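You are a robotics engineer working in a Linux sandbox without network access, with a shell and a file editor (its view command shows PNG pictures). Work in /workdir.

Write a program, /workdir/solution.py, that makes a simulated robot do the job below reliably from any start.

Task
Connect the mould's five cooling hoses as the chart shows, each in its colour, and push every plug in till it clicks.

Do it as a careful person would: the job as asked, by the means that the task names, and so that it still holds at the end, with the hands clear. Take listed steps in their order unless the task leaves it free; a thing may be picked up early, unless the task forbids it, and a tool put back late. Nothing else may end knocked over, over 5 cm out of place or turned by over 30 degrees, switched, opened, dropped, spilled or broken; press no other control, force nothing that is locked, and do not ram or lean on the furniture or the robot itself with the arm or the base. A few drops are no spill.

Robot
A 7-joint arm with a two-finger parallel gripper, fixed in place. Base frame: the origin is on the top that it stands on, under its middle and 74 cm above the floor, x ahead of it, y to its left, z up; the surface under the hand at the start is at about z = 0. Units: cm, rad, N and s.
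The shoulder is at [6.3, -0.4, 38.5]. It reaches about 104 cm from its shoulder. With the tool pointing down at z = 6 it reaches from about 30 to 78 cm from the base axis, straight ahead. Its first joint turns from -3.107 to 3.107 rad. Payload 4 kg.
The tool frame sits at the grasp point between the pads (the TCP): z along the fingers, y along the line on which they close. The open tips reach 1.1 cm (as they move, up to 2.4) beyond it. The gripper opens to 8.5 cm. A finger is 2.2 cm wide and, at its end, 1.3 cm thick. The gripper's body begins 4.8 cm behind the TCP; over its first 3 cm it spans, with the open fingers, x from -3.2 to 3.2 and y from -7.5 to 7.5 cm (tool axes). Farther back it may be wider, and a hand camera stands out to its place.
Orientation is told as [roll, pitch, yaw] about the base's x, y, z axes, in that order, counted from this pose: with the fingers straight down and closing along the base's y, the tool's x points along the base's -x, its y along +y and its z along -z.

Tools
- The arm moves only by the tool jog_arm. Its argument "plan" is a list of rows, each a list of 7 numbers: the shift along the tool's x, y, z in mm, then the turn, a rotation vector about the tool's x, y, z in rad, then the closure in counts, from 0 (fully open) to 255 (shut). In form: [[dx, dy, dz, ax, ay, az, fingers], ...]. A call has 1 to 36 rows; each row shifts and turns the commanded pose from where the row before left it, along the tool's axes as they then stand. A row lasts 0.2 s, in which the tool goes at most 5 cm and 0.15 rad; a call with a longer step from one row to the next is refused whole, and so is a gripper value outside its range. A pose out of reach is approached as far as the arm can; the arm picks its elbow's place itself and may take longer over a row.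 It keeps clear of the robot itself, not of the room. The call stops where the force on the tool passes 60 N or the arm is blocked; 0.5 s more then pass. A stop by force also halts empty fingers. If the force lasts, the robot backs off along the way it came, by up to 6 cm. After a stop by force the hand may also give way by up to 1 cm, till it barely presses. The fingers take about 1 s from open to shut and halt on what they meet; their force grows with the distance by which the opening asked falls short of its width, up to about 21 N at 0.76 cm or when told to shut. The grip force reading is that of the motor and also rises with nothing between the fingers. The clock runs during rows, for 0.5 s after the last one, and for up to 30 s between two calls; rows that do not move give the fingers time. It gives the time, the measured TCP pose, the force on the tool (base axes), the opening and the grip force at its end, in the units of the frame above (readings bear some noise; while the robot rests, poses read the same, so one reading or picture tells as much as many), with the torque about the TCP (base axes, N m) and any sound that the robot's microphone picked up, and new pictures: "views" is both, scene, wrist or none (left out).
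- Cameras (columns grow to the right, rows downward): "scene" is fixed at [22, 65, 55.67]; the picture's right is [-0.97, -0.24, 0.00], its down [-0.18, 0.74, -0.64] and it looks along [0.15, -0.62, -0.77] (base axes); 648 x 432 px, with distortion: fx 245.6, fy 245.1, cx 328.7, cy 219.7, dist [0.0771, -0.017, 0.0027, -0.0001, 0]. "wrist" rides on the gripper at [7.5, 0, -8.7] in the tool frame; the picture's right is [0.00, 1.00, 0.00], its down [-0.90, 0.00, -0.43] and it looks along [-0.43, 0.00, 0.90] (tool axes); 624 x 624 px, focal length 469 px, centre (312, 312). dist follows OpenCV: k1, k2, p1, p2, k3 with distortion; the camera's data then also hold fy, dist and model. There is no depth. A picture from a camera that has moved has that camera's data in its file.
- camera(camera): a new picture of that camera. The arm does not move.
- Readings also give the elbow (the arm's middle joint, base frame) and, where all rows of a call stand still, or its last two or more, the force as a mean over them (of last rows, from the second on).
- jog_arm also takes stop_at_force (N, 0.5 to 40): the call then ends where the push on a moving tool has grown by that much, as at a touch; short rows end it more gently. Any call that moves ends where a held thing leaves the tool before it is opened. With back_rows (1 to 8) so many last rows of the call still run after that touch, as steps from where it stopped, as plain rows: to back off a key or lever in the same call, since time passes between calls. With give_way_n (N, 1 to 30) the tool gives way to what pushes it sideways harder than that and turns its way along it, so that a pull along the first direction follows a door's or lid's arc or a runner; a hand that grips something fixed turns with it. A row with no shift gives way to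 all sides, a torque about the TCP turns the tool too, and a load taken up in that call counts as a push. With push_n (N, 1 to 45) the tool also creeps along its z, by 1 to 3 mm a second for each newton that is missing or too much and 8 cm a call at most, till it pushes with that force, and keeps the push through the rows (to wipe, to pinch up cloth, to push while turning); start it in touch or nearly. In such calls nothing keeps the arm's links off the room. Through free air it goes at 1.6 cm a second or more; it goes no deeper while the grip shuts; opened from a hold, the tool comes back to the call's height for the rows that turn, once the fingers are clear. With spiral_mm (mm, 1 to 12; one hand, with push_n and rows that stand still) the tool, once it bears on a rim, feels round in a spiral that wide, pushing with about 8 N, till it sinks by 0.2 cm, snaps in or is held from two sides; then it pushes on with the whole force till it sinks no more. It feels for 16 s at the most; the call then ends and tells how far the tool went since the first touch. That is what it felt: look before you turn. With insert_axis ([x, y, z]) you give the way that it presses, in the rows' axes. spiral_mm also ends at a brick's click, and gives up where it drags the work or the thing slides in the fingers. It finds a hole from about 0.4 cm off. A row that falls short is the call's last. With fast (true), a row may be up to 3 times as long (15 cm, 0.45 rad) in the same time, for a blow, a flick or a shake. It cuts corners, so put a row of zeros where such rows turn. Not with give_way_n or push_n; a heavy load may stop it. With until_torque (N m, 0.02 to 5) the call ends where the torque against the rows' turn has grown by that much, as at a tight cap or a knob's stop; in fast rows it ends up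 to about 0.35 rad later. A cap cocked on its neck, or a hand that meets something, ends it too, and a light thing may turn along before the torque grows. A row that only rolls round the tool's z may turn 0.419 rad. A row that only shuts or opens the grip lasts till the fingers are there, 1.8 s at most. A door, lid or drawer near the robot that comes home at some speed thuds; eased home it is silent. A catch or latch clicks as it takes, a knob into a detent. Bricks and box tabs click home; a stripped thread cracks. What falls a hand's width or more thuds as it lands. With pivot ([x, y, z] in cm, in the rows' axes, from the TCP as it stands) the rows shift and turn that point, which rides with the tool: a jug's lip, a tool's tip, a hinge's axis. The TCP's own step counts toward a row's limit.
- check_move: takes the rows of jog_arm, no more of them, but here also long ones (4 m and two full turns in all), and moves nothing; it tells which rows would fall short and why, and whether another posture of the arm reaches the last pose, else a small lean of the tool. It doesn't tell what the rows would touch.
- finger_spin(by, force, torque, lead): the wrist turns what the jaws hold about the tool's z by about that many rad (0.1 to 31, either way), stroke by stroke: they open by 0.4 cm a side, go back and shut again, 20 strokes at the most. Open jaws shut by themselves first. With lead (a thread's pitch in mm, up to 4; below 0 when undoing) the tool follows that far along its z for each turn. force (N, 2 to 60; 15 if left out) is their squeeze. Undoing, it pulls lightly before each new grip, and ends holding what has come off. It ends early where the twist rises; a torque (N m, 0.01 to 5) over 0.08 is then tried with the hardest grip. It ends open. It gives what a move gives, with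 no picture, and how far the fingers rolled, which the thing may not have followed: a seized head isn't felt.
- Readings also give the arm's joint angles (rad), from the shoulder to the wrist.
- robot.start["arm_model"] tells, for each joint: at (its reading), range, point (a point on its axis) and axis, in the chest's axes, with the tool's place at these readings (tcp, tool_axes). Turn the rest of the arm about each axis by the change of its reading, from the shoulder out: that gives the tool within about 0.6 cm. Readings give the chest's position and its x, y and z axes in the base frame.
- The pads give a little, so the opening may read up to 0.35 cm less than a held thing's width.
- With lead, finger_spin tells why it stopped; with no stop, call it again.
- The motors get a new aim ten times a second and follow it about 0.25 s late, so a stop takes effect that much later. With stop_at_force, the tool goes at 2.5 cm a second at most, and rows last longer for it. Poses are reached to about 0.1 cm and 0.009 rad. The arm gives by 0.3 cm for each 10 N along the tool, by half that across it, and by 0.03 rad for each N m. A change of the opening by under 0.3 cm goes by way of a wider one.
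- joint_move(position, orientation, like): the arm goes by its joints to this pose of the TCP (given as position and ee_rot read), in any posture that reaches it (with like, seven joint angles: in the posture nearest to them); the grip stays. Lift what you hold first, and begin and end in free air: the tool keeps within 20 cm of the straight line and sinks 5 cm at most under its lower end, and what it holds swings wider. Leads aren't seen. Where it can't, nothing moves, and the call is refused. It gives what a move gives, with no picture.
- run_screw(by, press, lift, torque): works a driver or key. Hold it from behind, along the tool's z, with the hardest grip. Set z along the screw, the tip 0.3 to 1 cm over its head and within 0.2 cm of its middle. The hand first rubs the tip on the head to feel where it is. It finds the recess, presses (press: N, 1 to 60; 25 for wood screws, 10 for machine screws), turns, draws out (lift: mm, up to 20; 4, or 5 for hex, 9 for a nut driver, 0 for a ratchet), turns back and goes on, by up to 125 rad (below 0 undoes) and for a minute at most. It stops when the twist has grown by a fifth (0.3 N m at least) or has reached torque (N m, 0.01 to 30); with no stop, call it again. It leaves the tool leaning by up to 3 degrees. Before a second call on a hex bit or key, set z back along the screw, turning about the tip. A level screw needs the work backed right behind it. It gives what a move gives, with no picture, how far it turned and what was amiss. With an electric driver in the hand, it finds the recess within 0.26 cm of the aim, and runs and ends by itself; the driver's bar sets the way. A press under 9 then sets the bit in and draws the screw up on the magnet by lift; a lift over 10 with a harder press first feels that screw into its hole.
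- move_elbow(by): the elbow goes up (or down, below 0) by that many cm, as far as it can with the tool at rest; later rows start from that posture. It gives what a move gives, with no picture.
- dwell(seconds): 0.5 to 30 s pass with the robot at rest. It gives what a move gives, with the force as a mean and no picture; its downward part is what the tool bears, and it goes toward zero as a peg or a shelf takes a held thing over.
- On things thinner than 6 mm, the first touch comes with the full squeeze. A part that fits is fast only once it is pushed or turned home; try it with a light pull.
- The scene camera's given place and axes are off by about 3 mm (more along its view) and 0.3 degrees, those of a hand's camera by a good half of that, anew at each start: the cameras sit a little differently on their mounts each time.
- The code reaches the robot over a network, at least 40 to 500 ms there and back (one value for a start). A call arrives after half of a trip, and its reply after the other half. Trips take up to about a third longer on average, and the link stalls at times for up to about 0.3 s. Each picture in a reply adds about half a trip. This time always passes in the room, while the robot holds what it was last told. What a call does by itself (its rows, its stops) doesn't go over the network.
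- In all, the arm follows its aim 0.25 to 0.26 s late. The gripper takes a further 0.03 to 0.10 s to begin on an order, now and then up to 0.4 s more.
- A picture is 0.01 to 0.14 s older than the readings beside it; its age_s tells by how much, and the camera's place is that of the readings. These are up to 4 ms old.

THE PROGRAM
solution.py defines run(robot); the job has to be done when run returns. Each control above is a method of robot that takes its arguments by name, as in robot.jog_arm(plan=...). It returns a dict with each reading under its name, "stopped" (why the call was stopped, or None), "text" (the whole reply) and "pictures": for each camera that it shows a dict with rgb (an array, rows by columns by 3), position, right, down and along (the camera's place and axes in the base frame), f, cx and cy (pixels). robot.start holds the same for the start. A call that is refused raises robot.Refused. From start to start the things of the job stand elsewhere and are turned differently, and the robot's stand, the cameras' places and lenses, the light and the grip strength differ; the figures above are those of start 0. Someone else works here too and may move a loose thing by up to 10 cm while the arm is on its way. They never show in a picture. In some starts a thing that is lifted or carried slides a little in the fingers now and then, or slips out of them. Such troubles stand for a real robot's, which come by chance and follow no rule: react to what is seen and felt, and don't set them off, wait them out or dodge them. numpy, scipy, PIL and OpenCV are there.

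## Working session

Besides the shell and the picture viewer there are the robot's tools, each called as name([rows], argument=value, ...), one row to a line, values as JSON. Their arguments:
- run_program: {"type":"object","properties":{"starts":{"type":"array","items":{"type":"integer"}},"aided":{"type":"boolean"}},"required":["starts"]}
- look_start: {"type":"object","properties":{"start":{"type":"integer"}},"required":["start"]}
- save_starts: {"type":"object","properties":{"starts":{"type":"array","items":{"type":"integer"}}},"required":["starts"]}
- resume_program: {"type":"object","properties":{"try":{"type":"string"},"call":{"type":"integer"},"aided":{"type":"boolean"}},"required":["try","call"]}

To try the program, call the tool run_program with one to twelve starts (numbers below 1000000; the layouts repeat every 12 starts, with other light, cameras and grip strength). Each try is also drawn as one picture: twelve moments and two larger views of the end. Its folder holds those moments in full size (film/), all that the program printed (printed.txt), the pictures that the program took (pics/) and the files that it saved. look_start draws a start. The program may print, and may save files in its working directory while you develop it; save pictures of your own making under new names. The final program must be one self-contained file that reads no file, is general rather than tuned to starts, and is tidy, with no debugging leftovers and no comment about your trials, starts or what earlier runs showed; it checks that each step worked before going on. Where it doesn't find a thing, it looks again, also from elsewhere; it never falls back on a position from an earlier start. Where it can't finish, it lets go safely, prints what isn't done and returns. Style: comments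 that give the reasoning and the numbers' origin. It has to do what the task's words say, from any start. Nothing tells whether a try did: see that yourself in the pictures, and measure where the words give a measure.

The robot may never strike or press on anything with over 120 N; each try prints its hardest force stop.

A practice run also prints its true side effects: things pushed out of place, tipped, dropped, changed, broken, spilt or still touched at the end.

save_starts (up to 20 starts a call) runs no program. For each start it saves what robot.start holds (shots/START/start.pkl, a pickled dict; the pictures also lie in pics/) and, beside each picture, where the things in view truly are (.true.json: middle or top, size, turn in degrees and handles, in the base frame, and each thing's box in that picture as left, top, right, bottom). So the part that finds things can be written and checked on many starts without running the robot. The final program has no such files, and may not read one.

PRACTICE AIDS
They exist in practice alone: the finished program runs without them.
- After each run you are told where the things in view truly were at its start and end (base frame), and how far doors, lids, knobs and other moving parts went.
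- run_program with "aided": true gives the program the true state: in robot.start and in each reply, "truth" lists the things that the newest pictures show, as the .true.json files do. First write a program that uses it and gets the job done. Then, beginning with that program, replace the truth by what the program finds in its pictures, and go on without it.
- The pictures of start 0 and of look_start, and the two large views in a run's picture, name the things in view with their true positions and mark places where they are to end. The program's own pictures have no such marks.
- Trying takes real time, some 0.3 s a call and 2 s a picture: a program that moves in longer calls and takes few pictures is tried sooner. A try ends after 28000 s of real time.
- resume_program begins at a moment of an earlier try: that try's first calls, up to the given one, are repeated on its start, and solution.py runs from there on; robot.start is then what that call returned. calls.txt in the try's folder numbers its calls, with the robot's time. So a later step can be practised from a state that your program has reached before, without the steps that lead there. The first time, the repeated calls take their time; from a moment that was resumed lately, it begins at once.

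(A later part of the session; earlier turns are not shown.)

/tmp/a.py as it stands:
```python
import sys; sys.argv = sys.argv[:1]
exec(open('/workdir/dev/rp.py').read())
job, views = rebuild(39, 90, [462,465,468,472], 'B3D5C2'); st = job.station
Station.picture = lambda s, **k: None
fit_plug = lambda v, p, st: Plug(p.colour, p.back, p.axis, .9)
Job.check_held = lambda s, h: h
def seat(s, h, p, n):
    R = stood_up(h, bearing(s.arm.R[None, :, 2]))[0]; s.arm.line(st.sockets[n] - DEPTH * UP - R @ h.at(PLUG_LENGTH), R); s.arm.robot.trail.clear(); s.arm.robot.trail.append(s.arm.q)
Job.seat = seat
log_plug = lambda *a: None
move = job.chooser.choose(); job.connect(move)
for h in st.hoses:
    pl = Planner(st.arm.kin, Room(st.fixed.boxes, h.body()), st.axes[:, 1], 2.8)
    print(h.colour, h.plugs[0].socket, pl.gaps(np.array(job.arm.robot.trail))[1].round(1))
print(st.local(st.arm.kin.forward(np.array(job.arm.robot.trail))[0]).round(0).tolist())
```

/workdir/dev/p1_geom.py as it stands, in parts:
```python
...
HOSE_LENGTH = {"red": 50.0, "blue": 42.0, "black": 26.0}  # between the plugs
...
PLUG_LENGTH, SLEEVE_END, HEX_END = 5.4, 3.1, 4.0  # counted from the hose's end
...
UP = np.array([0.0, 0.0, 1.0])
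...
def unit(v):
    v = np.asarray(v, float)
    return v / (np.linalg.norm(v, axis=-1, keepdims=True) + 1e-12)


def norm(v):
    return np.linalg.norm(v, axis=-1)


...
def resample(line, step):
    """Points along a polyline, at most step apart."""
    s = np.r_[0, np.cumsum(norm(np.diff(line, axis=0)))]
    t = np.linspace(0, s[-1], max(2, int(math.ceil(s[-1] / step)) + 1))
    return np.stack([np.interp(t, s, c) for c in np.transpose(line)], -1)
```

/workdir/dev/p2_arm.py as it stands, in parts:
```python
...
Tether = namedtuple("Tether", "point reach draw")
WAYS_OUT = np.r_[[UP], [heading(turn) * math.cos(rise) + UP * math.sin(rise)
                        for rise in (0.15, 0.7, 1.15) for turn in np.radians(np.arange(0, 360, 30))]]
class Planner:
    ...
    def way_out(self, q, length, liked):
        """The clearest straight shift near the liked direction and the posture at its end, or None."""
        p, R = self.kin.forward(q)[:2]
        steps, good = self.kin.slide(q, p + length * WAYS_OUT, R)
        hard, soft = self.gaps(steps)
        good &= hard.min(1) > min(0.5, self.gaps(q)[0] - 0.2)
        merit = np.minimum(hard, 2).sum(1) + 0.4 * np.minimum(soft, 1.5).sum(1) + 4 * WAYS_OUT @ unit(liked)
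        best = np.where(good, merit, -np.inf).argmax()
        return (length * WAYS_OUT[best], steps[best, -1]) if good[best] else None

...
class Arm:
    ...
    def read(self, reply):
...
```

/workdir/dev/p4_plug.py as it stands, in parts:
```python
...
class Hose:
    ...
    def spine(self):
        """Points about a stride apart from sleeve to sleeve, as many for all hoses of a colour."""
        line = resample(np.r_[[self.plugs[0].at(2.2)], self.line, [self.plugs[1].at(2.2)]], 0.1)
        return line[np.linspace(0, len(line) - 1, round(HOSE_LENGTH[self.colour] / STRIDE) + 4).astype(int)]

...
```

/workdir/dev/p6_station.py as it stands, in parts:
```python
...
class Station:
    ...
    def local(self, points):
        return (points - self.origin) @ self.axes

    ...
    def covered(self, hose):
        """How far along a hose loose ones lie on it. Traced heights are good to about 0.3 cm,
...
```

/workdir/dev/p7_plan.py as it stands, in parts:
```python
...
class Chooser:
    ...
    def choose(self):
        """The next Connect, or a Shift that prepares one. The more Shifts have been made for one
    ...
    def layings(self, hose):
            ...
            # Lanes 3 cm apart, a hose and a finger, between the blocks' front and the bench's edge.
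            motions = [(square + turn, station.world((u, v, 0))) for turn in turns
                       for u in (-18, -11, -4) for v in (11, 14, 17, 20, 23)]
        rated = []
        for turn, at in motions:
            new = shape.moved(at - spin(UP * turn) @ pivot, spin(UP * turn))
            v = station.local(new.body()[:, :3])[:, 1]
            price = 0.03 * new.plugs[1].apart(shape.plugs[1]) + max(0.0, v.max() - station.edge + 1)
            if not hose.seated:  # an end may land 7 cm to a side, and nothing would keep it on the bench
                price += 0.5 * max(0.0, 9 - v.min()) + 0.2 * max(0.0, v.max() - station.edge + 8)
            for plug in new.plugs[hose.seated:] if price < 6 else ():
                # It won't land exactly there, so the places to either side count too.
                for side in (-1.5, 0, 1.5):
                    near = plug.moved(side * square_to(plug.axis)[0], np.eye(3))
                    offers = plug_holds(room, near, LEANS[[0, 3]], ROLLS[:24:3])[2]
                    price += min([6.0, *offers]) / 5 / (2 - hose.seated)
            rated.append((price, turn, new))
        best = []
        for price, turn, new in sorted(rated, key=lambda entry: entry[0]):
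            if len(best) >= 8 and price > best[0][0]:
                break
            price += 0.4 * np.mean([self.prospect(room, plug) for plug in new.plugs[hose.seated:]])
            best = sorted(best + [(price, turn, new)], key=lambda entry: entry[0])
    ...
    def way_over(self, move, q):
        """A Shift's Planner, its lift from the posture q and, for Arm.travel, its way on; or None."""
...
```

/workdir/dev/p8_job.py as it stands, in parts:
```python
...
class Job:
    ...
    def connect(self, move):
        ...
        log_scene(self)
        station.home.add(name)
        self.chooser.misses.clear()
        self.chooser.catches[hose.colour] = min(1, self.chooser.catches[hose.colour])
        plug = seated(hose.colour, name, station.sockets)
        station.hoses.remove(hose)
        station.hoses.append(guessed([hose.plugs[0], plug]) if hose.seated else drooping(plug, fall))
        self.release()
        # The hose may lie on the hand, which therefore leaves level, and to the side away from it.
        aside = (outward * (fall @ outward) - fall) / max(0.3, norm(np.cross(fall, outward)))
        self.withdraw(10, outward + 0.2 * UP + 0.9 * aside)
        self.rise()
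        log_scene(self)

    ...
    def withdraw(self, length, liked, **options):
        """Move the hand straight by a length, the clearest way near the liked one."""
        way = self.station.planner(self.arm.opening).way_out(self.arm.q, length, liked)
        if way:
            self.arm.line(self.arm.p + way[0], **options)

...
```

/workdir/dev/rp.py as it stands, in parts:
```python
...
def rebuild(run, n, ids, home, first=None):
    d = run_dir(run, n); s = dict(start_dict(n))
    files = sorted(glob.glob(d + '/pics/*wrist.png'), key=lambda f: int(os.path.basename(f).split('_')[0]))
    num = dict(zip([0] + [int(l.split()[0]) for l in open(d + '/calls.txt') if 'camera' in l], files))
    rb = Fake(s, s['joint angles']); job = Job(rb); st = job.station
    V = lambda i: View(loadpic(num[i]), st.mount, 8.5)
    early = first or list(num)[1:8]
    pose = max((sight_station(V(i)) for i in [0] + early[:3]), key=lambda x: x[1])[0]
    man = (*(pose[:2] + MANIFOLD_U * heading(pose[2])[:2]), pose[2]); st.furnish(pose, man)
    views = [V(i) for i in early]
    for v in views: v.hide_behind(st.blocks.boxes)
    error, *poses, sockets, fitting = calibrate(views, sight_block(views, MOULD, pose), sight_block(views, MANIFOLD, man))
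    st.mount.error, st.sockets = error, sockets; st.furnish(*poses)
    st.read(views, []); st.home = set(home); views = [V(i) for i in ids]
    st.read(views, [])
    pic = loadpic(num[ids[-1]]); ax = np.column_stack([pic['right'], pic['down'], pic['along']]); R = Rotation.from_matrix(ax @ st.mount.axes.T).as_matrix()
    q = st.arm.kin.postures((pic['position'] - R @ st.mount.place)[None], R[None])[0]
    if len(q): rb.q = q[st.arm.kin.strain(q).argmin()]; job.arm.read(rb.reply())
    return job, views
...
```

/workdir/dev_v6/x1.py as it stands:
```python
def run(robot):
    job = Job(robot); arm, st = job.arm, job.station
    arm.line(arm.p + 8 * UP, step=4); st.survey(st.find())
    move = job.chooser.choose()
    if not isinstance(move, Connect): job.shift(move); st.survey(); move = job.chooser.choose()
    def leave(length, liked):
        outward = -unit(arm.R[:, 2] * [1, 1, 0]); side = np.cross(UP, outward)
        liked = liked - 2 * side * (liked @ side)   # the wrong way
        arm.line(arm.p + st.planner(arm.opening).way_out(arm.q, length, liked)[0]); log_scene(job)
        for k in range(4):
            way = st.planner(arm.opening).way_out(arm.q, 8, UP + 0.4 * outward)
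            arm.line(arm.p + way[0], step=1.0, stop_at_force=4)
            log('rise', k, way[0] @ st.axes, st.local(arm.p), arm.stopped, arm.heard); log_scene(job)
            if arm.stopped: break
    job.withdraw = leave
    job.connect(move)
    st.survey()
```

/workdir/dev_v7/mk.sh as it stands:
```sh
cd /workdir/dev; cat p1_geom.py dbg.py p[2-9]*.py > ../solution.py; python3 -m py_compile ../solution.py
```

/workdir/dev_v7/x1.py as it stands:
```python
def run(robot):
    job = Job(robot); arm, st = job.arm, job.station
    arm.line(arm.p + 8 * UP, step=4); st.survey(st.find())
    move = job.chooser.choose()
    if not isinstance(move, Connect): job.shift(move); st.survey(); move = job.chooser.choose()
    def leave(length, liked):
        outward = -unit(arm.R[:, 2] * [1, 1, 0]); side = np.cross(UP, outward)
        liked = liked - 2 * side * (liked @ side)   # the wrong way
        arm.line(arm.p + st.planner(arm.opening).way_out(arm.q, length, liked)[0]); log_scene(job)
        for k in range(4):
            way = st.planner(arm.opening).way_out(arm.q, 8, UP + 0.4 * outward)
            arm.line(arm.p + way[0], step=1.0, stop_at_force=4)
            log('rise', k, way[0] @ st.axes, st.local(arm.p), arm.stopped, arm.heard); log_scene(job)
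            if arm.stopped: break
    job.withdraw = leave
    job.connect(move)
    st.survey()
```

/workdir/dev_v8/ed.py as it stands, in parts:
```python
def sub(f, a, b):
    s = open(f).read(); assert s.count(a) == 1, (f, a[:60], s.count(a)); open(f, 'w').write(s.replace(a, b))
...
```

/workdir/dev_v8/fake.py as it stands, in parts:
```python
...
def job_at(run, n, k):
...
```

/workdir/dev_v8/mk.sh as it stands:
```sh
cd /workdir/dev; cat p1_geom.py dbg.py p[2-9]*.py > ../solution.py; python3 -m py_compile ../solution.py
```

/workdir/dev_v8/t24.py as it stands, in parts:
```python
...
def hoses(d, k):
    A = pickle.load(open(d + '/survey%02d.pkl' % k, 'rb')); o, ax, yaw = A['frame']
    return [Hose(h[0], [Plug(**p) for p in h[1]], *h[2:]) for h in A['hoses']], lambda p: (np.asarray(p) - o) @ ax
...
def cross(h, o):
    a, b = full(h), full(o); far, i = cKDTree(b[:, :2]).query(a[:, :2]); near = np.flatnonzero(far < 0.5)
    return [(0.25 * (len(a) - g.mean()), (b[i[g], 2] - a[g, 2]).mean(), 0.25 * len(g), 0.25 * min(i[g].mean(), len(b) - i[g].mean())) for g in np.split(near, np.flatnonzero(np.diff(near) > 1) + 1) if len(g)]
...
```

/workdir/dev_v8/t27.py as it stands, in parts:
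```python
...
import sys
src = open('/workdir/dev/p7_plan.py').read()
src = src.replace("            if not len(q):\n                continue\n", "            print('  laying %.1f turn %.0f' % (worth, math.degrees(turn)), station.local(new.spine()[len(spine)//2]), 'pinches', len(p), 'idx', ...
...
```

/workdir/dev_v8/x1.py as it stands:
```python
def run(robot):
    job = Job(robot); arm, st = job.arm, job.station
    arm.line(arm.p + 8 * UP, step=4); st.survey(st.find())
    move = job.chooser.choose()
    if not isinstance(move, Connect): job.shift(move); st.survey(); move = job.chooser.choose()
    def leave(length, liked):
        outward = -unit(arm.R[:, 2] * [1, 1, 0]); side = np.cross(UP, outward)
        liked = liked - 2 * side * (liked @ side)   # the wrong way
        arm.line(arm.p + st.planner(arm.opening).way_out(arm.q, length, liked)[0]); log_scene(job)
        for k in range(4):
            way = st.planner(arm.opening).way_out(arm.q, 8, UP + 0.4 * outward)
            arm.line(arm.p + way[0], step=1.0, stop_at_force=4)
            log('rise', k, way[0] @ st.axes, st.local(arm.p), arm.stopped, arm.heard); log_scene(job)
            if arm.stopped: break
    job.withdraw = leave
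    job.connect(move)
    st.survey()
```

View /workdir/v/a.png

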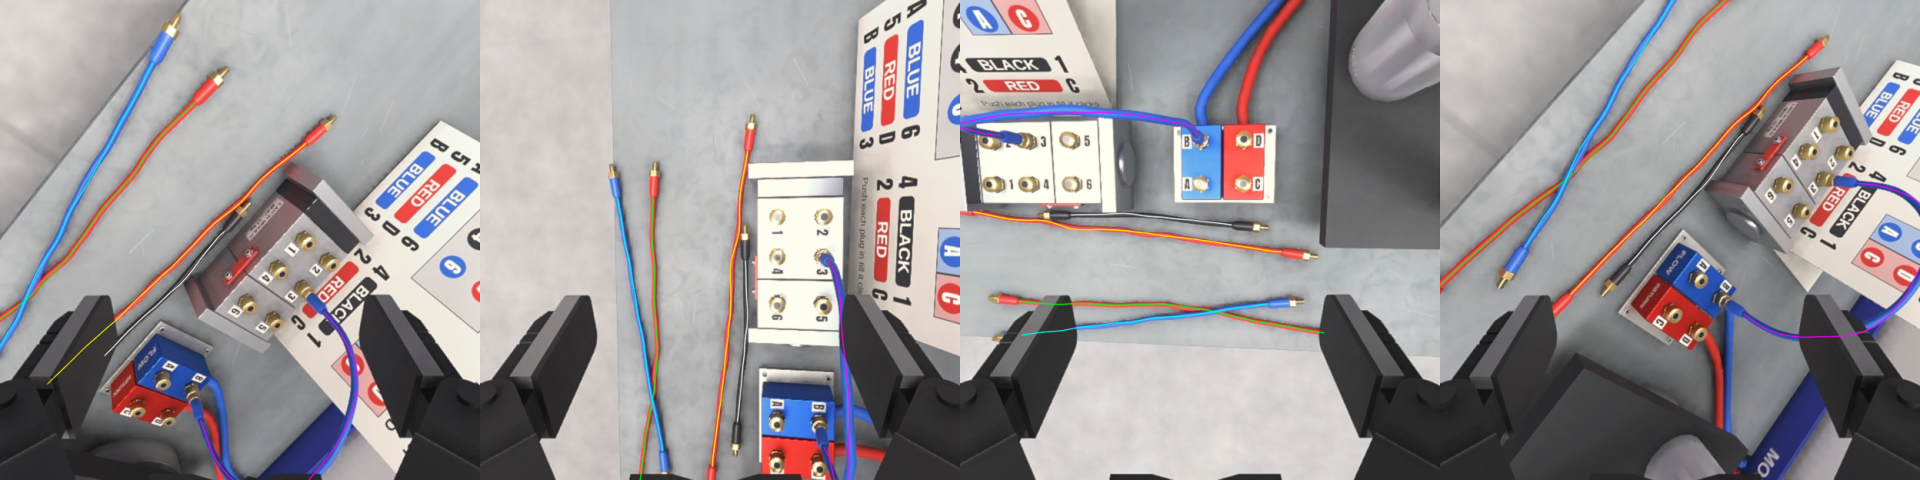

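```bash
cd /workdir; export OMP_NUM_THREADS=1; python3 dev/rp.py 39 84 7,9,12,15,19,21,27 '' 2>&1 | tail -22
```

```text
calibrate 43 43 rms 0.19 err [ 0.07 -0.03 -0.24] [ 3.04 -1.47  3.83] dz -0.02
survey 1 7 views t 0 cpu 9
    red 0.14 [-36  13   1] 0.87 [18  7  1] 0.91 top 1
    red 0.16 [-43  26   1] 0.85 [12 22  1] 0.91 top 1
    blue 0.17 [-42  18   1] 0.89 [ 5 18  1] 0.85 top 1
    blue 0.17 [12 26  1] 0.87 [-34  17   1] 0.77 top 2
    black 0.22 [-29   9   1] 0.76 [2 8 1] 0.67 top 1
survey 2 7 views t 0 cpu 14
    red 0.13 [18  7  1] 0.91 [-36  13   1] 0.87 top 1
    red 0.16 [-43  26   1] 0.84 [12 22  1] 0.89 top 1
    blue 0.16 [ 5 18  1] 0.87 [-42  18   1] 0.88 top 1
    blue 0.17 [-34  17   1] 0.78 [12 26  1] 0.86 top 2
    black 0.22 [2 8 1] 0.72 [-29   9   1] 0.75 top 1
edge 26.43828762514049 [('red', array([], dtype=float64)), ('red', array([19., 19., 20., 20., 20., 20.])), ('blue', array([38., 38., 37.])), ('blue', array([], dtype=float64)), ('black', array([], dtype=float64))]
  prove blue 1 3 least 2.7 risk 0.1 total 2.8
Connect blue [10.07 25.78  2.56]
```

```bash
cd /workdir; export OMP_NUM_THREADS=1; cat > /tmp/c.py <<'E'
import sys; sys.argv = sys.argv[:1]
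src = open('/workdir/dev/rp.py').read().replace("    st.read(views, []); st.home = set(home); views = [V(i) for i in ids]\n", "")
exec(src)
job, views = rebuild(39, 84, [27], '', first=[5,7,9,12,15,19,21,27]); st = job.station
print([(h.colour, np.round(st.covered(h), 0), h.curled) for h in st.hoses])
for a in st.hoses:
    for b in st.hoses:
        if a is not b:
            A, B = resample(a.spine(), .3), resample(b.spine(), .3); d, i = cKDTree(A[:, :2]).query(B[:, :2])
            if d.min() < .4: print(a.colour, b.colour, st.local(B[d < .4]).mean(0).round(1), (B[:, 2] - A[i, 2])[d < .4].round(2))
move = job.chooser.choose(); print(type(move).__name__, move.hose.colour, st.local(move.hold.p))
E
python3 /tmp/c.py 2>&1 | tail -22; sed -n 25,70p runs/039_start84/calls.txt | cut -c1-110 | head -16; grep -n "class Hose" -A62 dev/p4_plug.py
```

```text
calibrate 47 47 rms 0.23 err [ 0.1  -0.05 -0.25] [ 2.67 -1.85  4.24] dz -0.02
survey 1 8 views t 0 cpu 10
    red 0.16 [12 22  1] 0.89 [-43  26   1] 0.85 top 1
    red 0.13 [-36  13   1] 0.87 [18  7  1] 0.91 top 1
    blue 0.17 [ 5 18  1] 0.87 [-42  18   1] 0.88 top 1
    blue 0.16 [-34  17   1] 0.78 [12 26  1] 0.87 top 2
    black 0.23 [-29   9   1] 0.76 [2 8 1] 0.72 top 1
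[('red', array([35., 35., 34., 34., 34.]), np.False_), ('red', array([], dtype=float64), np.False_), ('blue', array([38., 38., 37., 37.]), np.False_), ('blue', array([], dtype=float64), np.False_), ('black', array([], dtype=float64), np.False_)]
red blue [-23.1  22.7   1.2] [0.6  0.53 0.46 0.39 0.32]
blue blue [-32.7  17.8   1.5] [0.73 0.79 0.85 0.88]
blue red [-23.1  22.7   0.7] [-0.32 -0.39 -0.46 -0.53 -0.6 ]
blue blue [-32.9  17.7   0.7] [-0.88 -0.85 -0.79 -0.73 -0.69]
  prove blue 1 3 least 3.3 risk 0.3 total 3.5
Connect blue [10.05 25.8   2.55]
25 50.1 s joint_move
26 51.5 s joint_move
27 51.7 s camera
28 56.2 s joint_move
29 56.4 s camera
30 84.1 s jog_arm
31 86.2 s joint_move
32 88.6 s joint_move
33 91.5 s joint_move
34 94.3 s joint_move
35 97.1 s joint_move
36 98.7 s joint_move
37 101.1 s jog_arm
38 103.9 s jog_arm
39 104.9 s jog_arm
40 106.2 s jog_arm
256:class Hose:
257-    """A hose as the pictures show it: its centre line, a Plug at either end (a seated one
258-    first), a price that tells how poorly they show it, and the share of it that they bear out."""
259-
260-    def __init__(self, line, plugs, price, shown=1.0):
261-        self.line, self.plugs, self.price, self.shown = line, plugs, price, shown
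262-        self.colour, self.seated = plugs[0].colour, sum(plug.socket is not None for plug in plugs)
263-        self.plain = price < SURE and min(plug.score for plug in plugs) > 0.45
264-        self.curled = norm(line[-1] - line[0]) < 0.55 * HOSE_LENGTH[self.colour] and not self.seated
265-
266-    def moved(self, p, R):
267-        return Hose(self.line @ R.T + p, [plug.moved(p, R) for plug in self.plugs], self.price)
268-
269-    def spine(self):
270-        """Points about a stride apart from sleeve to sleeve, as many for all hoses of a colour."""
271-        line = resample(np.r_[[self.plugs[0].at(2.2)], self.line, [self.plugs[1].at(2.2)]], 0.1)
272-        return line[np.linspace(0, len(line) - 1, round(HOSE_LENGTH[self.colour] / STRIDE) + 4).astype(int)]
273-
274-    def tangents(self):
275-        return unit(np.gradient(self.spine(), axis=0))
276-
277-    def body(self):
278-        """Balls (x, y, z, radius) that fill the hose and its plugs."""
279-        s = np.array([0.6, 1.3, 2.0, 2.7, 3.5, 4.3, 5.0])
280-        line = resample(self.line, 0.5)
281-        return np.concatenate([np.c_[line, np.full(len(line), HOSE_RADIUS)]] + [
282-            np.c_[plug.at(s), np.where(s < HEX_END, 0.8, NIPPLE_RADIUS)] for plug in self.plugs])
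283-
284-
285-def seated(colour, name, sockets):
286-    """The plug that is home in a socket: its hex rests on the mouth."""
287-    return Plug(colour, sockets[name] + HEX_END * UP, -UP, 0.85, name)
288-
289-
290-def curve(plugs, bulge):
291-    """A hose that leaves both plugs in line with them, as a Bezier curve; bulge sets its length."""
292-    t = np.linspace(0, 1, 25)[:, None]
293-    a, b, c, d = plugs[0].back, plugs[0].at(-bulge), plugs[1].at(-bulge), plugs[1].back
294-    return (1 - t) ** 3 * a + 3 * t * (1 - t) * ((1 - t) * b + t * c) + t ** 3 * d
295-
296-
297-def guessed(plugs):
298-    """The hose between two plugs as it would run by itself."""
299-    length = HOSE_LENGTH[plugs[0].colour]
300-    lines = [curve(plugs, bulge) for bulge in np.linspace(0.1, 0.8, 22) * length]
301-    return Hose(min(lines, key=lambda line: abs(norm(np.diff(line, axis=0)).sum() - length)), plugs, 0.5)
302-
303-
304-def drooping(plug, way):
305-    """The hose from a seated plug as it would come to rest towards a level direction."""
306-    span, dip = TAIL[plug.colour]
307-    back = plug.back * [1, 1, 0] + span * way + (0.8 + 5 * math.sin(dip)) * UP
308-    return guessed([plug, Plug(plug.colour, back, way * math.cos(dip) - UP * math.sin(dip))])
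309-
310-
311-def loose_plugs(views, sockets):
312-    """The plugs that are in no socket, the plainest first. Guesses at the same spot are fitted once."""
313-    tried, plugs = [], []
314-    for guess in plug_guesses(views, sockets):
315-        again = any(p.colour == guess.colour and p.apart(guess) < 1.5 for p in tried)
316-        taken = any(p.score > 0.7 and norm(p.at(3.8) - guess.at(3.8)) < 1.2 for p in tried)
317-        if len(tried) < 22 and not (again or taken):
318-            tried.append(fit_plug(views, guess, ROUGH))
```

save_starts(starts=[84,90])

```text
shots/84: start.pkl, pics/000_scene.true.json, pics/000_wrist.true.json
shots/90: start.pkl, pics/000_scene.true.json, pics/000_wrist.true.json
```

```bash
cd /workdir; export OMP_NUM_THREADS=1; sed -i 's/\[27\], .., first=\[5,7,9,12,15,19,21,27\]/[29], "", first=[9,12,15,19,21,27,29]/' /tmp/c.py; python3 /tmp/c.py 2>&1 | tail -22
```

```text
calibrate 44 44 rms 0.24 err [ 0.08 -0.07 -0.24] [ 2.04 -1.53  3.76] dz -0.02
survey 1 7 views t 0 cpu 8
    red 0.19 [12 22  1] 0.89 [-43  25   2] 0.82 top 2
    red 0.12 [-36  13   1] 0.87 [18  7  1] 0.92 top 1
    blue 0.16 [ 5 18  1] 0.88 [-42  18   1] 0.86 top 1
    blue 0.18 [12 26  1] 0.88 [-34  17   1] 0.75 top 2
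    black 0.23 [2 8 1] 0.74 [-29   9   1] 0.75 top 1
[('red', array([34., 34., 34., 35., 35.]), np.False_), ('red', array([], dtype=float64), np.False_), ('blue', array([37., 37., 38., 38.]), np.False_), ('blue', array([], dtype=float64), np.False_), ('black', array([], dtype=float64), np.False_)]
red blue [-23.1  22.7   1.4] [0.88 0.93 0.98 1.03 1.07]
blue blue [-32.7  17.8   1.5] [0.84 0.81 0.8  0.78]
blue red [-23.   22.7   0.4] [-0.89 -0.93 -0.98 -1.03 -1.07]
blue blue [-32.8  17.7   0.7] [-0.84 -0.81 -0.8  -0.78 -0.78]
  prove blue 0 3 least 2.7 risk 0.1 total 2.8
Connect blue [10.05 25.77  2.55]
```

```bash
cd /workdir; export OMP_NUM_THREADS=1; python3 /tmp/c.py 2>&1 | tail -6; python3 dev/rp.py 39 84 66,69,73,78 '' 2>&1 | tail -9
```

```text
red blue [-23.1  22.7   1.4] [0.88 0.93 0.98 1.03 1.07]
blue blue [-32.7  17.8   1.5] [0.84 0.81 0.8  0.78]
blue red [-23.   22.7   0.4] [-0.89 -0.93 -0.98 -1.03 -1.07]
blue blue [-32.8  17.7   0.7] [-0.84 -0.81 -0.8  -0.78 -0.78]
  prove blue 0 3 least 2.7 risk 0.1 total 2.8
Connect blue [10.05 25.77  2.55]
survey 2 4 views t 0 cpu 12
    red 0.36 shown 0.97 [12 22  1] 0.93 [-43  26   1] 0.00 top 1
    red 0.18 [-36  13   1] 0.78 [18  7  1] 0.84 top 1
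    blue 0.12 [20 17  1] 0.89 [-27  17   1] 0.87 top 1
    blue 0.15 [-35  21   1] 0.85 [12 28  1] 0.91 top 2
    black 0.22 [2 8 1] 0.73 [-29   9   1] 0.77 top 1
edge 27.985205701079618 [('red', array([34., 34., 34., 34., 33., 33.])), ('red', array([], dtype=float64)), ('blue', array([], dtype=float64)), ('blue', array([], dtype=float64)), ('black', array([], dtype=float64))]
  prove blue 1 B least 2.5 risk 0.4 total 2.5
Connect blue [-25.89  16.72   2.56]
```

```bash
cd /workdir; ls -d runs/01[6-9]* runs/02[0-8]* | tr '\n' ' '; echo; cat dev/exp.py; ls -la dev/x1.py dev/e[6-9].py /tmp/x*.py 2>/dev/null; for r in 021 023 025 026 027 028; do echo "== $r"; tail -n 7 runs/${r}_*/printed.txt | cut -c1-170; done
```

```text
runs/016_start9 runs/017_start21 runs/018_start21 runs/019_start21 runs/020_start21 runs/021_start21 runs/022_start21 runs/023_start21 runs/024_start21 runs/025_start21 runs/026_start21 runs/027_start21 runs/028_start21 
# exp.py run start survey file : builds ../solution.py = program + embedded station state + experiment (must define go(job))
import sys, pickle, base64, glob
run, n, k, f = int(sys.argv[1]), int(sys.argv[2]), int(sys.argv[3]), sys.argv[4]
import os, numpy as np
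d = pickle.load(open('/workdir/runs/%03d_start%d/survey%02d.pkl' % (run, n, k), 'rb'))
s = pickle.load(open(f'/workdir/shots/{n if os.path.exists(f"/workdir/shots/{n}") else n % 12}/start.pkl', 'rb'))
s = {a: b for a, b in s.items() if a != 'pictures'} | {'pictures': {'wrist': {a: b for a, b in s['pictures']['wrist'].items() if a != 'rgb'}}}
def plain(x):
    if isinstance(x, np.ndarray): return x.tolist()
    if isinstance(x, np.generic): return x.item()
    if isinstance(x, dict): return {a: plain(b) for a, b in x.items()}
    if isinstance(x, (list, tuple)): return [plain(b) for b in x]
    return x
src = ''.join(open(x).read() for x in ['p1_geom.py', 'dbg.py'] + sorted(glob.glob('p[2-9]*.py')))
src += f'''
STATE = {plain({a: b for a, b in d.items() if a not in ('eyes', 'ages', 'blocks')})!r}
START = {plain(s)!r}
def run(robot):
    class R:
        start = START
        def __getattr__(s, a): return getattr(robot, a)
    job = Job(R()); st = job.station; d = STATE
    job.arm.closure = 0
    job.arm.read(robot.dwell(seconds=0.5))
    S = {{k: np.array(v) for k, v in d['sockets'].items()}}; o, ax, yaw = d['frame']; m = np.mean([S[x] for x in 'ABCD'], 0); e = S['A'] - S['C'] + S['B'] - S['D']
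    st.furnish(np.r_[o[:2], yaw], np.r_[m[:2], math.atan2(e[1], e[0])]); st.sockets = S; st.mount.error = np.array(d['error'])
    st.hoses = [Hose(np.array(h[0]), [Plug(**p) for p in h[1]], *h[2:]) for h in d['hoses']]
    st.home = set(d['home']); st.edge = d['edge']
    go(job)
''' + open(f).read()
open('/workdir/solution.py', 'w').write(src)
-rw-r--r-- 1 agent agent  705 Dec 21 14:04 dev/e6.py
-rw-r--r-- 1 agent agent 2605 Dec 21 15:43 dev/e7.py
-rw-r--r-- 1 agent agent 2327 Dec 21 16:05 dev/e8.py
-rw-r--r-- 1 agent agent  512 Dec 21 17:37 dev/e9.py
-rw-r--r-- 1 agent agent  902 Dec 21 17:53 dev/x1.py
== 021
arc True [-11.47   9.07   6.37] F [-2.76  1.62 -3.  ] 0.67
arc True [-10.89   9.95   6.68] F [-1.42  1.27  1.  ] 0.67
[-0.7   1.05  0.2   1.36 -0.28  1.03 -0.14]
[-11.01   9.65   8.22] stopped in row 15: the arm was blocked; the commanded pose is now the measured one
pulled [-10.99   9.63   8.24] F [ 5.37 -0.7  -1.4 ] 0.67
[-11.     9.76   8.55] stopped in row 10: the arm was blocked; the commanded pose is now the measured one
pulled [-10.92   9.78   8.78] F [ 8.06 -1.26 -1.8 ] 0.67
== 023
pulled [ 8.98 26.02  3.42] F [-0.21 -4.6   1.5 ] 0.63
40 [ 9.28 25.99  3.47] stopped in row 25: the arm was blocked; the commanded pose is now the measured one
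pulled [ 9.34 25.98  3.53] F [ 0.36 -4.17  1.2 ] 0.63
40 [ 9.32 25.97  3.37] stopped in row 25: the arm was blocked; the commanded pose is now the measured one
pulled [ 9.37 25.95  3.39] F [ 1.06 -2.9   1.9 ] 0.63
None [ 9.52 25.9   3.42] stopped in row 25: the arm was blocked; the commanded pose is now the measured one
pulled [ 9.49 25.93  3.45] F [ 0.22 -4.74  1.  ] 0.63
== 025
    ~~^^^^^
  File "solution.py", line 1881, in go
    arm.fingers(READY); arm.travel(way_in(pl, hold)); job.grip(hold.p, hold.R, 0.4, 1.9); rep('taken')
                                                      ~~~~~~~~^^^^^^^^^^^^^^^^^^^^^^^^^^
  File "solution.py", line 1669, in grip
    raise Stuck("the fingers didn't close on what they were to take")
<run_path>.Stuck: the fingers didn't close on what they were to take
== 026
stopped in row 1: the arm was blocked; the commanded pose is now the measured one
40 [ 8.15 25.32  3.75] stopped in row 25: the arm was blocked; the commanded pose is now the measured one
pulled [ 8.23 25.31  3.91] F [ 1.28 -6.08  0.  ] 0.67
None [ 8.29 25.24  3.67] stopped in row 25: the arm was blocked; the commanded pose is now the measured one
pulled [ 8.34 25.26  3.81] F [ 1.07 -5.73  0.5 ] 0.67
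None [ 8.21 25.27  3.68] stopped in row 25: the arm was blocked; the commanded pose is now the measured one
pulled [ 8.27 25.28  3.86] F [  1.92 -12.09  -3.  ] 0.67
== 027
stopped in row 7: the force on the tool changed by as much as was asked; the commanded pose now lies on the row's line, as far along as the tool got
tilted [ 9.07 17.36  6.84] F [-0.14  1.41 -0.1 ] 0.63
[ 0.05  0.8  -0.6 ] [-1.04  1.55 -0.11  0.48 -0.82  1.4   2.25]
taut [ 9.06 18.75  6.75] F [-0.77 -5.73 -1.  ] 0.63
[ 7.97 19.47  3.96] [-0.49 -2.76  0.1 ] stopped in row 13: the arm was blocked; the commanded pose is now the measured one 0.63
[ 8.48 19.79  3.7 ] [-0.7  -4.81  1.  ] stopped in row 25: the arm was blocked (hand on something outside); the commanded pose is now the measured one 0.63
[ 9.07 20.13  3.73] [-0.28 -4.1   0.4 ] stopped in row 24: the arm was blocked; the commanded pose is now the measured one 0.63
== 028
3 15.22 30  | 4 14.88 4  the arm was blocked; t | 5 15.04 4  the arm was blocked; t
6 15.19 30  | 7 14.86 4  the arm was blocked; t | 8 15.07 4  the arm was blocked; t
9 15.20 30  | 10 14.93 2  the arm was blocked; t | 11 15.11 3  the arm was blocked; t
12 15.19 31  | 13 14.91 2  the arm was blocked; t | 14 15.10 4  the arm was blocked; t
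15 15.20 32  | 16 14.91 3  the arm was blocked; t | 17 15.03 4  the arm was blocked; t
18 15.23 31  | 19 14.93 3  the arm was blocked; t | 20 15.09 3  the arm was blocked; t
21 15.24 34  | 22 14.93 3  the arm was blocked; t | 23 15.11 3  the arm was blocked; t
```

```bash
cd /workdir; export OMP_NUM_THREADS=1; cat > /tmp/e.py <<'E'
from ed import *
sub('p2_arm.py', '''        merit = np.minimum(hard, 2).sum(1) + 0.4 * np.minimum(soft, 1.5).sum(1) + 4 * WAYS_OUT @ unit(liked)
''', '''        # To pass near a hose matters little, but a hand that runs into one tugs at its plugs.
        room = np.minimum(hard, 2) + 0.4 * np.minimum(soft, 1.5) + 1.5 * np.minimum(soft, 0)
        merit = room.sum(1) + 4 * WAYS_OUT @ unit(liked)
''')
sub('p8_job.py', '''        # The hose may lie on the hand, which therefore leaves level, and to the side away from it.
        aside = (outward * (fall @ outward) - fall) / max(0.3, norm(np.cross(fall, outward)))
        self.withdraw(10, outward + 0.2 * UP + 0.9 * aside)
''', '''        # The hose may lie on the hand, which therefore leaves level, and to the side away from it;
        # but always somewhat to the front, since the arches stand behind.
        aside = (outward * (fall @ outward) - fall) / max(0.3, norm(np.cross(fall, outward)))
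        way, front = outward + 0.2 * UP + 0.9 * aside, station.axes[:, 1]
        self.withdraw(10, way + max(0.0, 0.4 - way @ front) * front)
''')
sub('p7_plan.py', '''        if not hose.seated:
            return 5.0, Tether(p, np.inf, 0.0)  # 5 cm clear the other hoses
''', '''        if not hose.seated:
            # 5 cm clear the other hoses. One that lies on it would be lifted and thrown aside, unless
            # the end beyond has first slid out from under it. The first 12 cm of a lift draw in little.
            length = HOSE_LENGTH[hose.colour] + 2 * PLUG_LENGTH
            beyond = [length - at - 3 if at > along else at + 3 for at in self.station.covered(hose)]
            return min(12 + max(beyond), 36.0) if beyond else 5.0, Tether(p, np.inf, 0.0)
''')
E
(cd dev; PYTHONPATH=. python3 /tmp/e.py); cat dev/off.py | head -20; grep -n "STRIDE =" dev/*.py; python3 dev/rp.py 39 84 150,153,157,162 B3 2>&1 | tail -4;  python3 /tmp/a.py 2>&1 | tail -8
```

```text
import glob, os, json, types
__name__ = 'offline'
for f in ['p1_geom.py', 'dbg.py'] + sorted(glob.glob('/workdir/dev/p[2-9]*.py')):
    exec(compile(open(os.path.join('/workdir/dev', f)).read(), f, 'exec'))
def loadpic(f):
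    f = f.replace('.png', '').replace('.json', '')
    d = json.load(open(f + '.json')); d = {k: (np.array(v) if isinstance(v, list) else v) for k, v in d.items()}
    d['rgb'] = cv2.imread(f + '.png')[..., ::-1].copy(); return d
def start_of(n):
    s = pickle.load(open(f'/workdir/shots/{n}/start.pkl', 'rb')); a = Arm(types.SimpleNamespace(start=s))
    return a, Mount(a, s['pictures']['wrist'])
def survey_dir(n): return glob.glob(f'/workdir/runs/00[89]_start{n}')[0]
def survey_pics(n): return [loadpic(f) for f in sorted(glob.glob(survey_dir(n) + '/pics/*wrist.png'))[1:]]
def save(name, ims, cols):
    ims = list(ims)
    while len(ims) % cols: ims.append(np.zeros_like(ims[0]))
    cv2.imwrite('/workdir/v/' + name, np.vstack([np.hstack(ims[i:i + cols]) for i in range(0, len(ims), cols)])[..., ::-1])
STA = pickle.load(open('/workdir/dev/station.pkl', 'rb'))
def blocks_of(n):
    mo = STA[n][1]; Rm = spin(UP * mo[2]); o = np.r_[mo[:2], 0]; r = Room(); r.boxes = r.boxes[:1]
dev/p4_plug.py:187:STRIDE = 1.5  # of a traced hose
edge 28.00220843064034 [('red', array([33., 34., 34., 34., 34., 34., 35.])), ('red', array([], dtype=float64)), ('blue', array([], dtype=float64)), ('blue', array([], dtype=float64)), ('black', array([], dtype=float64))]
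  prove red 0 5 least 7.1 risk 1.5 total 7.3
  shift red price 0.3 0.6 turn 5 rise 36 [ 4.32 22.44  2.72] -> [ 2.45 20.    3.04] haul 5 [-39.5   0.   47.5] extra 0.0 tilt 0.00
Shift red [ 4.32 22.44  2.72]
  side 135 fall 52
  leave [ 3.23 17.17 19.5 ] [15.11 29.08 33.68] False
red D [3. 3. 3. 3. 3. 3. 3. 3. 3. 3. 3. 3. 3. 3. 3. 3. 3. 3. 3. 3. 3. 3.]
red 2 [3. 3. 3. 3. 3. 3. 3. 3. 3. 3. 3. 3. 3. 3. 3. 3. 3. 3. 3. 3. 3. 3.]
blue 3 [3. 3. 3. 3. 3. 3. 3. 3. 3. 3. 3. 3. 3. 3. 3. 3. 3. 3. 3. 3. 3. 3.]
blue None [3. 3. 3. 3. 3. 3. 3. 3. 3. 3. 3. 3. 3. 3. 3. 3. 3. 3. 3. 3. 3. 3.]
black 1 [0.6 0.6 1.1 2.3 3.  3.  3.  3.  3.  3.  3.  3.  3.  3.  3.  3.  3.  3.  3.  3.  3.  3. ]
[[4.0, 4.0, 13.0], [4.0, 4.0, 13.0], [3.0, 5.0, 14.0], [2.0, 6.0, 16.0], [2.0, 7.0, 17.0], [1.0, 8.0, 18.0], [1.0, 10.0, 18.0], [2.0, 11.0, 19.0], [2.0, 13.0, 19.0], [3.0, 15.0, 19.0], [3.0, 17.0, 20.0], [4.0, 18.0, 21.0], [5.0, 19.0, 22.0], [6.0, 20.0, 23.0], [8.0, 22.0, 25.0], [9.0, 23.0, 26.0], [10.0, 24.0, 27.0], [11.0, 25.0, 29.0], [12.0, 26.0, 30.0], [13.0, 27.0, 31.0], [14.0, 28.0, 32.0], [15.0, 29.0, 34.0]]
```

```bash
cd /workdir; export OMP_NUM_THREADS=1; cat > /tmp/d.py <<'E'
exec(open('/workdir/dev/fake.py').read())
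import sys
log = lambda *a: None
run = int(sys.argv[1])
for d in sorted(glob.glob('/workdir/runs/%03d_start*' % run)):
    n = int(d.split('start')[1]); k = 0; ks = []
    for l in open(d + '/log.txt'):
        if l.startswith('survey '): k = int(l.split()[1])
        if l.startswith('SHIFT'): ks.append(k)
    for k in ks:
        job = job_at(run, n, k); st = job.station
        if not any(st.covered(h) and not h.seated for h in st.hoses): continue
        try: move = job.chooser.choose()
        except Stuck as e: print(run, n, k, 'STUCK', e); continue
        if isinstance(move, Connect): print(run, n, k, 'connect', move.hose.colour, np.round(st.covered(move.hose))); continue
        way = job.chooser.way_over(move, move.hold.q)
        print(run, n, k, move.hose.colour, move.hose.seated, 'cross', np.unique(np.round(st.covered(move.hose))), 'rise %.0f' % move.rise, st.local(move.hold.p).round(0), 'lift', (way[1] @ st.axes).round(0), 'haul' if len(move.descent) > 1 else '')
E
nproc; (python3 /tmp/d.py 35 > /tmp/o35 2>&1 & python3 /tmp/d.py 36 > /tmp/o36 2>&1 & wait); cat /tmp/o35 /tmp/o36 | cut -c1-150
```

```text
1
35 49 4 blue 1 cross [41. 42. 43. 44. 45.] rise 12 [-3. 11.  6.] lift [ 0.  0. 12.] 
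35 50 3 red 0 cross [11. 12.] rise 27 [11. 11.  2.] lift [ 0.  0. 27.] haul
35 50 6 red 0 cross [27. 28.] rise 36 [-25.  19.   3.] lift [15. -0. 33.] haul
35 51 4 red 1 cross [] rise 5 [26. 20.  3.] lift [0. 0. 5.] 
35 51 8 blue 0 cross [11. 12. 13. 14.] rise 29 [-38.   9.   3.] lift [ 0.  0. 29.] haul
35 53 3 red 0 cross [29. 30. 31. 32. 33. 34. 35.] rise 36 [19. 12.  3.] lift [ 0.  0. 36.] haul
35 53 7 red 1 cross [] rise 5 [-31.  10.   3.] lift [0. 0. 5.] 
35 53 9 blue 0 cross [26. 27. 28. 29.] rise 35 [-19.  12.   2.] lift [ 0.  0. 35.] haul
35 55 4 red 1 cross [46.] rise 12 [-9.  5. 13.] lift [ 0.  0. 12.] 
35 55 5 red 1 cross [] rise 10 [-5. 15.  4.] lift [ 0.  0. 10.] 
35 56 5 red 0 cross [23. 24.] rise 36 [ 5. 13.  2.] lift [ 0.  0. 36.] haul
35 59 1 blue 0 cross [] rise 5 [-9. 19.  3.] lift [0. 0. 5.] haul
36 61 3 blue 0 cross [22. 23.] rise 36 [-14.  25.   3.] lift [ -4. -14.  33.] haul
36 61 4 blue 0 cross [20. 21. 22. 29.] rise 36 [16. 18.  3.] lift [ 0.  0. 36.] haul
36 61 6 blue 1 cross [] rise 7 [-0. 18.  5.] lift [0. 0. 7.] 
36 61 8 red 0 cross [19. 20. 43. 44. 45.] rise 36 [-34.  15.   2.] lift [ 10. -10.  33.] haul
36 62 4 red 1 cross [] rise 5 [30. 10.  3.] lift [0. 0. 5.] 
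36 62 6 red 0 cross [27. 28. 29.] rise 36 [-25.  20.   3.] lift [15.  0. 33.] haul
36 63 4 red 1 cross [] rise 5 [25. 20.  3.] lift [0. 0. 5.] 
36 63 8 blue 0 cross [27. 28. 32. 33. 34.] rise 35 [-38.   9.   3.] lift [ 0.  0. 35.] haul
36 64 5 red 0 cross [27. 28.] rise 36 [-33.  12.   3.] lift [ 10. -10.  33.] haul
36 65 4 red 1 cross [] rise 10 [-22.  14.   4.] lift [ 4. -1.  9.] 
36 65 6 red 0 cross [24. 25. 26.] rise 36 [18. 12.  3.] lift [ 0.  0. 36.] haul
36 65 9 blue 0 cross [16. 17. 18.] rise 33 [-20.  11.   3.] lift [ 0.  0. 33.] haul
36 66 2 red 1 cross [] rise 5 [-39.  20.   3.] lift [1. 1. 5.] 
36 66 6 red 0 cross [33. 34.] rise 36 [15. 15.  3.] lift [-10.  10.  33.] haul
36 67 2 blue 1 cross [] rise 8 [ 1. 11.  5.] lift [0. 0. 8.] 
36 67 4 red 0 cross [14.] rise 29 [-35.   9.   3.] lift [ 0.  0. 29.] haul
36 67 7 red 0 cross [29. 30. 31.] rise 36 [-41.  15.   3.] lift [ 0.  0. 36.] haul
36 68 5 red 0 cross [29. 30. 31.] rise 36 [ 5. 13.  3.] lift [ 0.  0. 36.] haul
36 71 1 blue 0 cross [] rise 5 [-9. 19.  3.] lift [0. 0. 5.] haul
```

```bash
cd /workdir; sh dev/mk.sh; cat dev/sm.sh dev/lg.sh
```

```text
# one line per try: sm.sh run
for d in /workdir/runs/$1_start*; do echo -n "${d##*start}: "; awk '/^CONNECT/{printf " %s/%s:", $4, $10} /^  push/{printf "%s", ($2==9?"p":$2==20?"P":$2==10?"":"X"); if ($0 ~ /snap/) printf "!"} /^  regrip/{printf "R"} /^SHIFT/{printf " shift-%s", $2} /^HELD/{printf "<HB>"} /^  shift.*haul/{h=1} /^SHIFT/{if(h)printf "(H)"; h=0} /^HEARD/{printf "<%s>", $2} /^STOPPED/{printf "<S>"} /^TROUBLE/{printf "(T)"}' $d/log.txt; echo; done
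# condensed log: lg.sh run start from to width
grep -v '^  prove\|^  pull\|^  scene\|^calib' runs/$1_start$2/log.txt | awk '/^    [rb]|^  (push|at grip|opening|side|close|held|leave)/{sub(/^ +/,""); printf " | %s", $0; next} {printf "\n%s", $0}' | sed -e 's/ top [0-9]*//g; s/ cpu [0-9]*//; s/  */ /g; s/stopped in row \([0-9]*\)[^|]*/STOP\1 /g; s/\[ /[/g' | cut -c1-${5:-250} | sed -n "$3,$4p"
```

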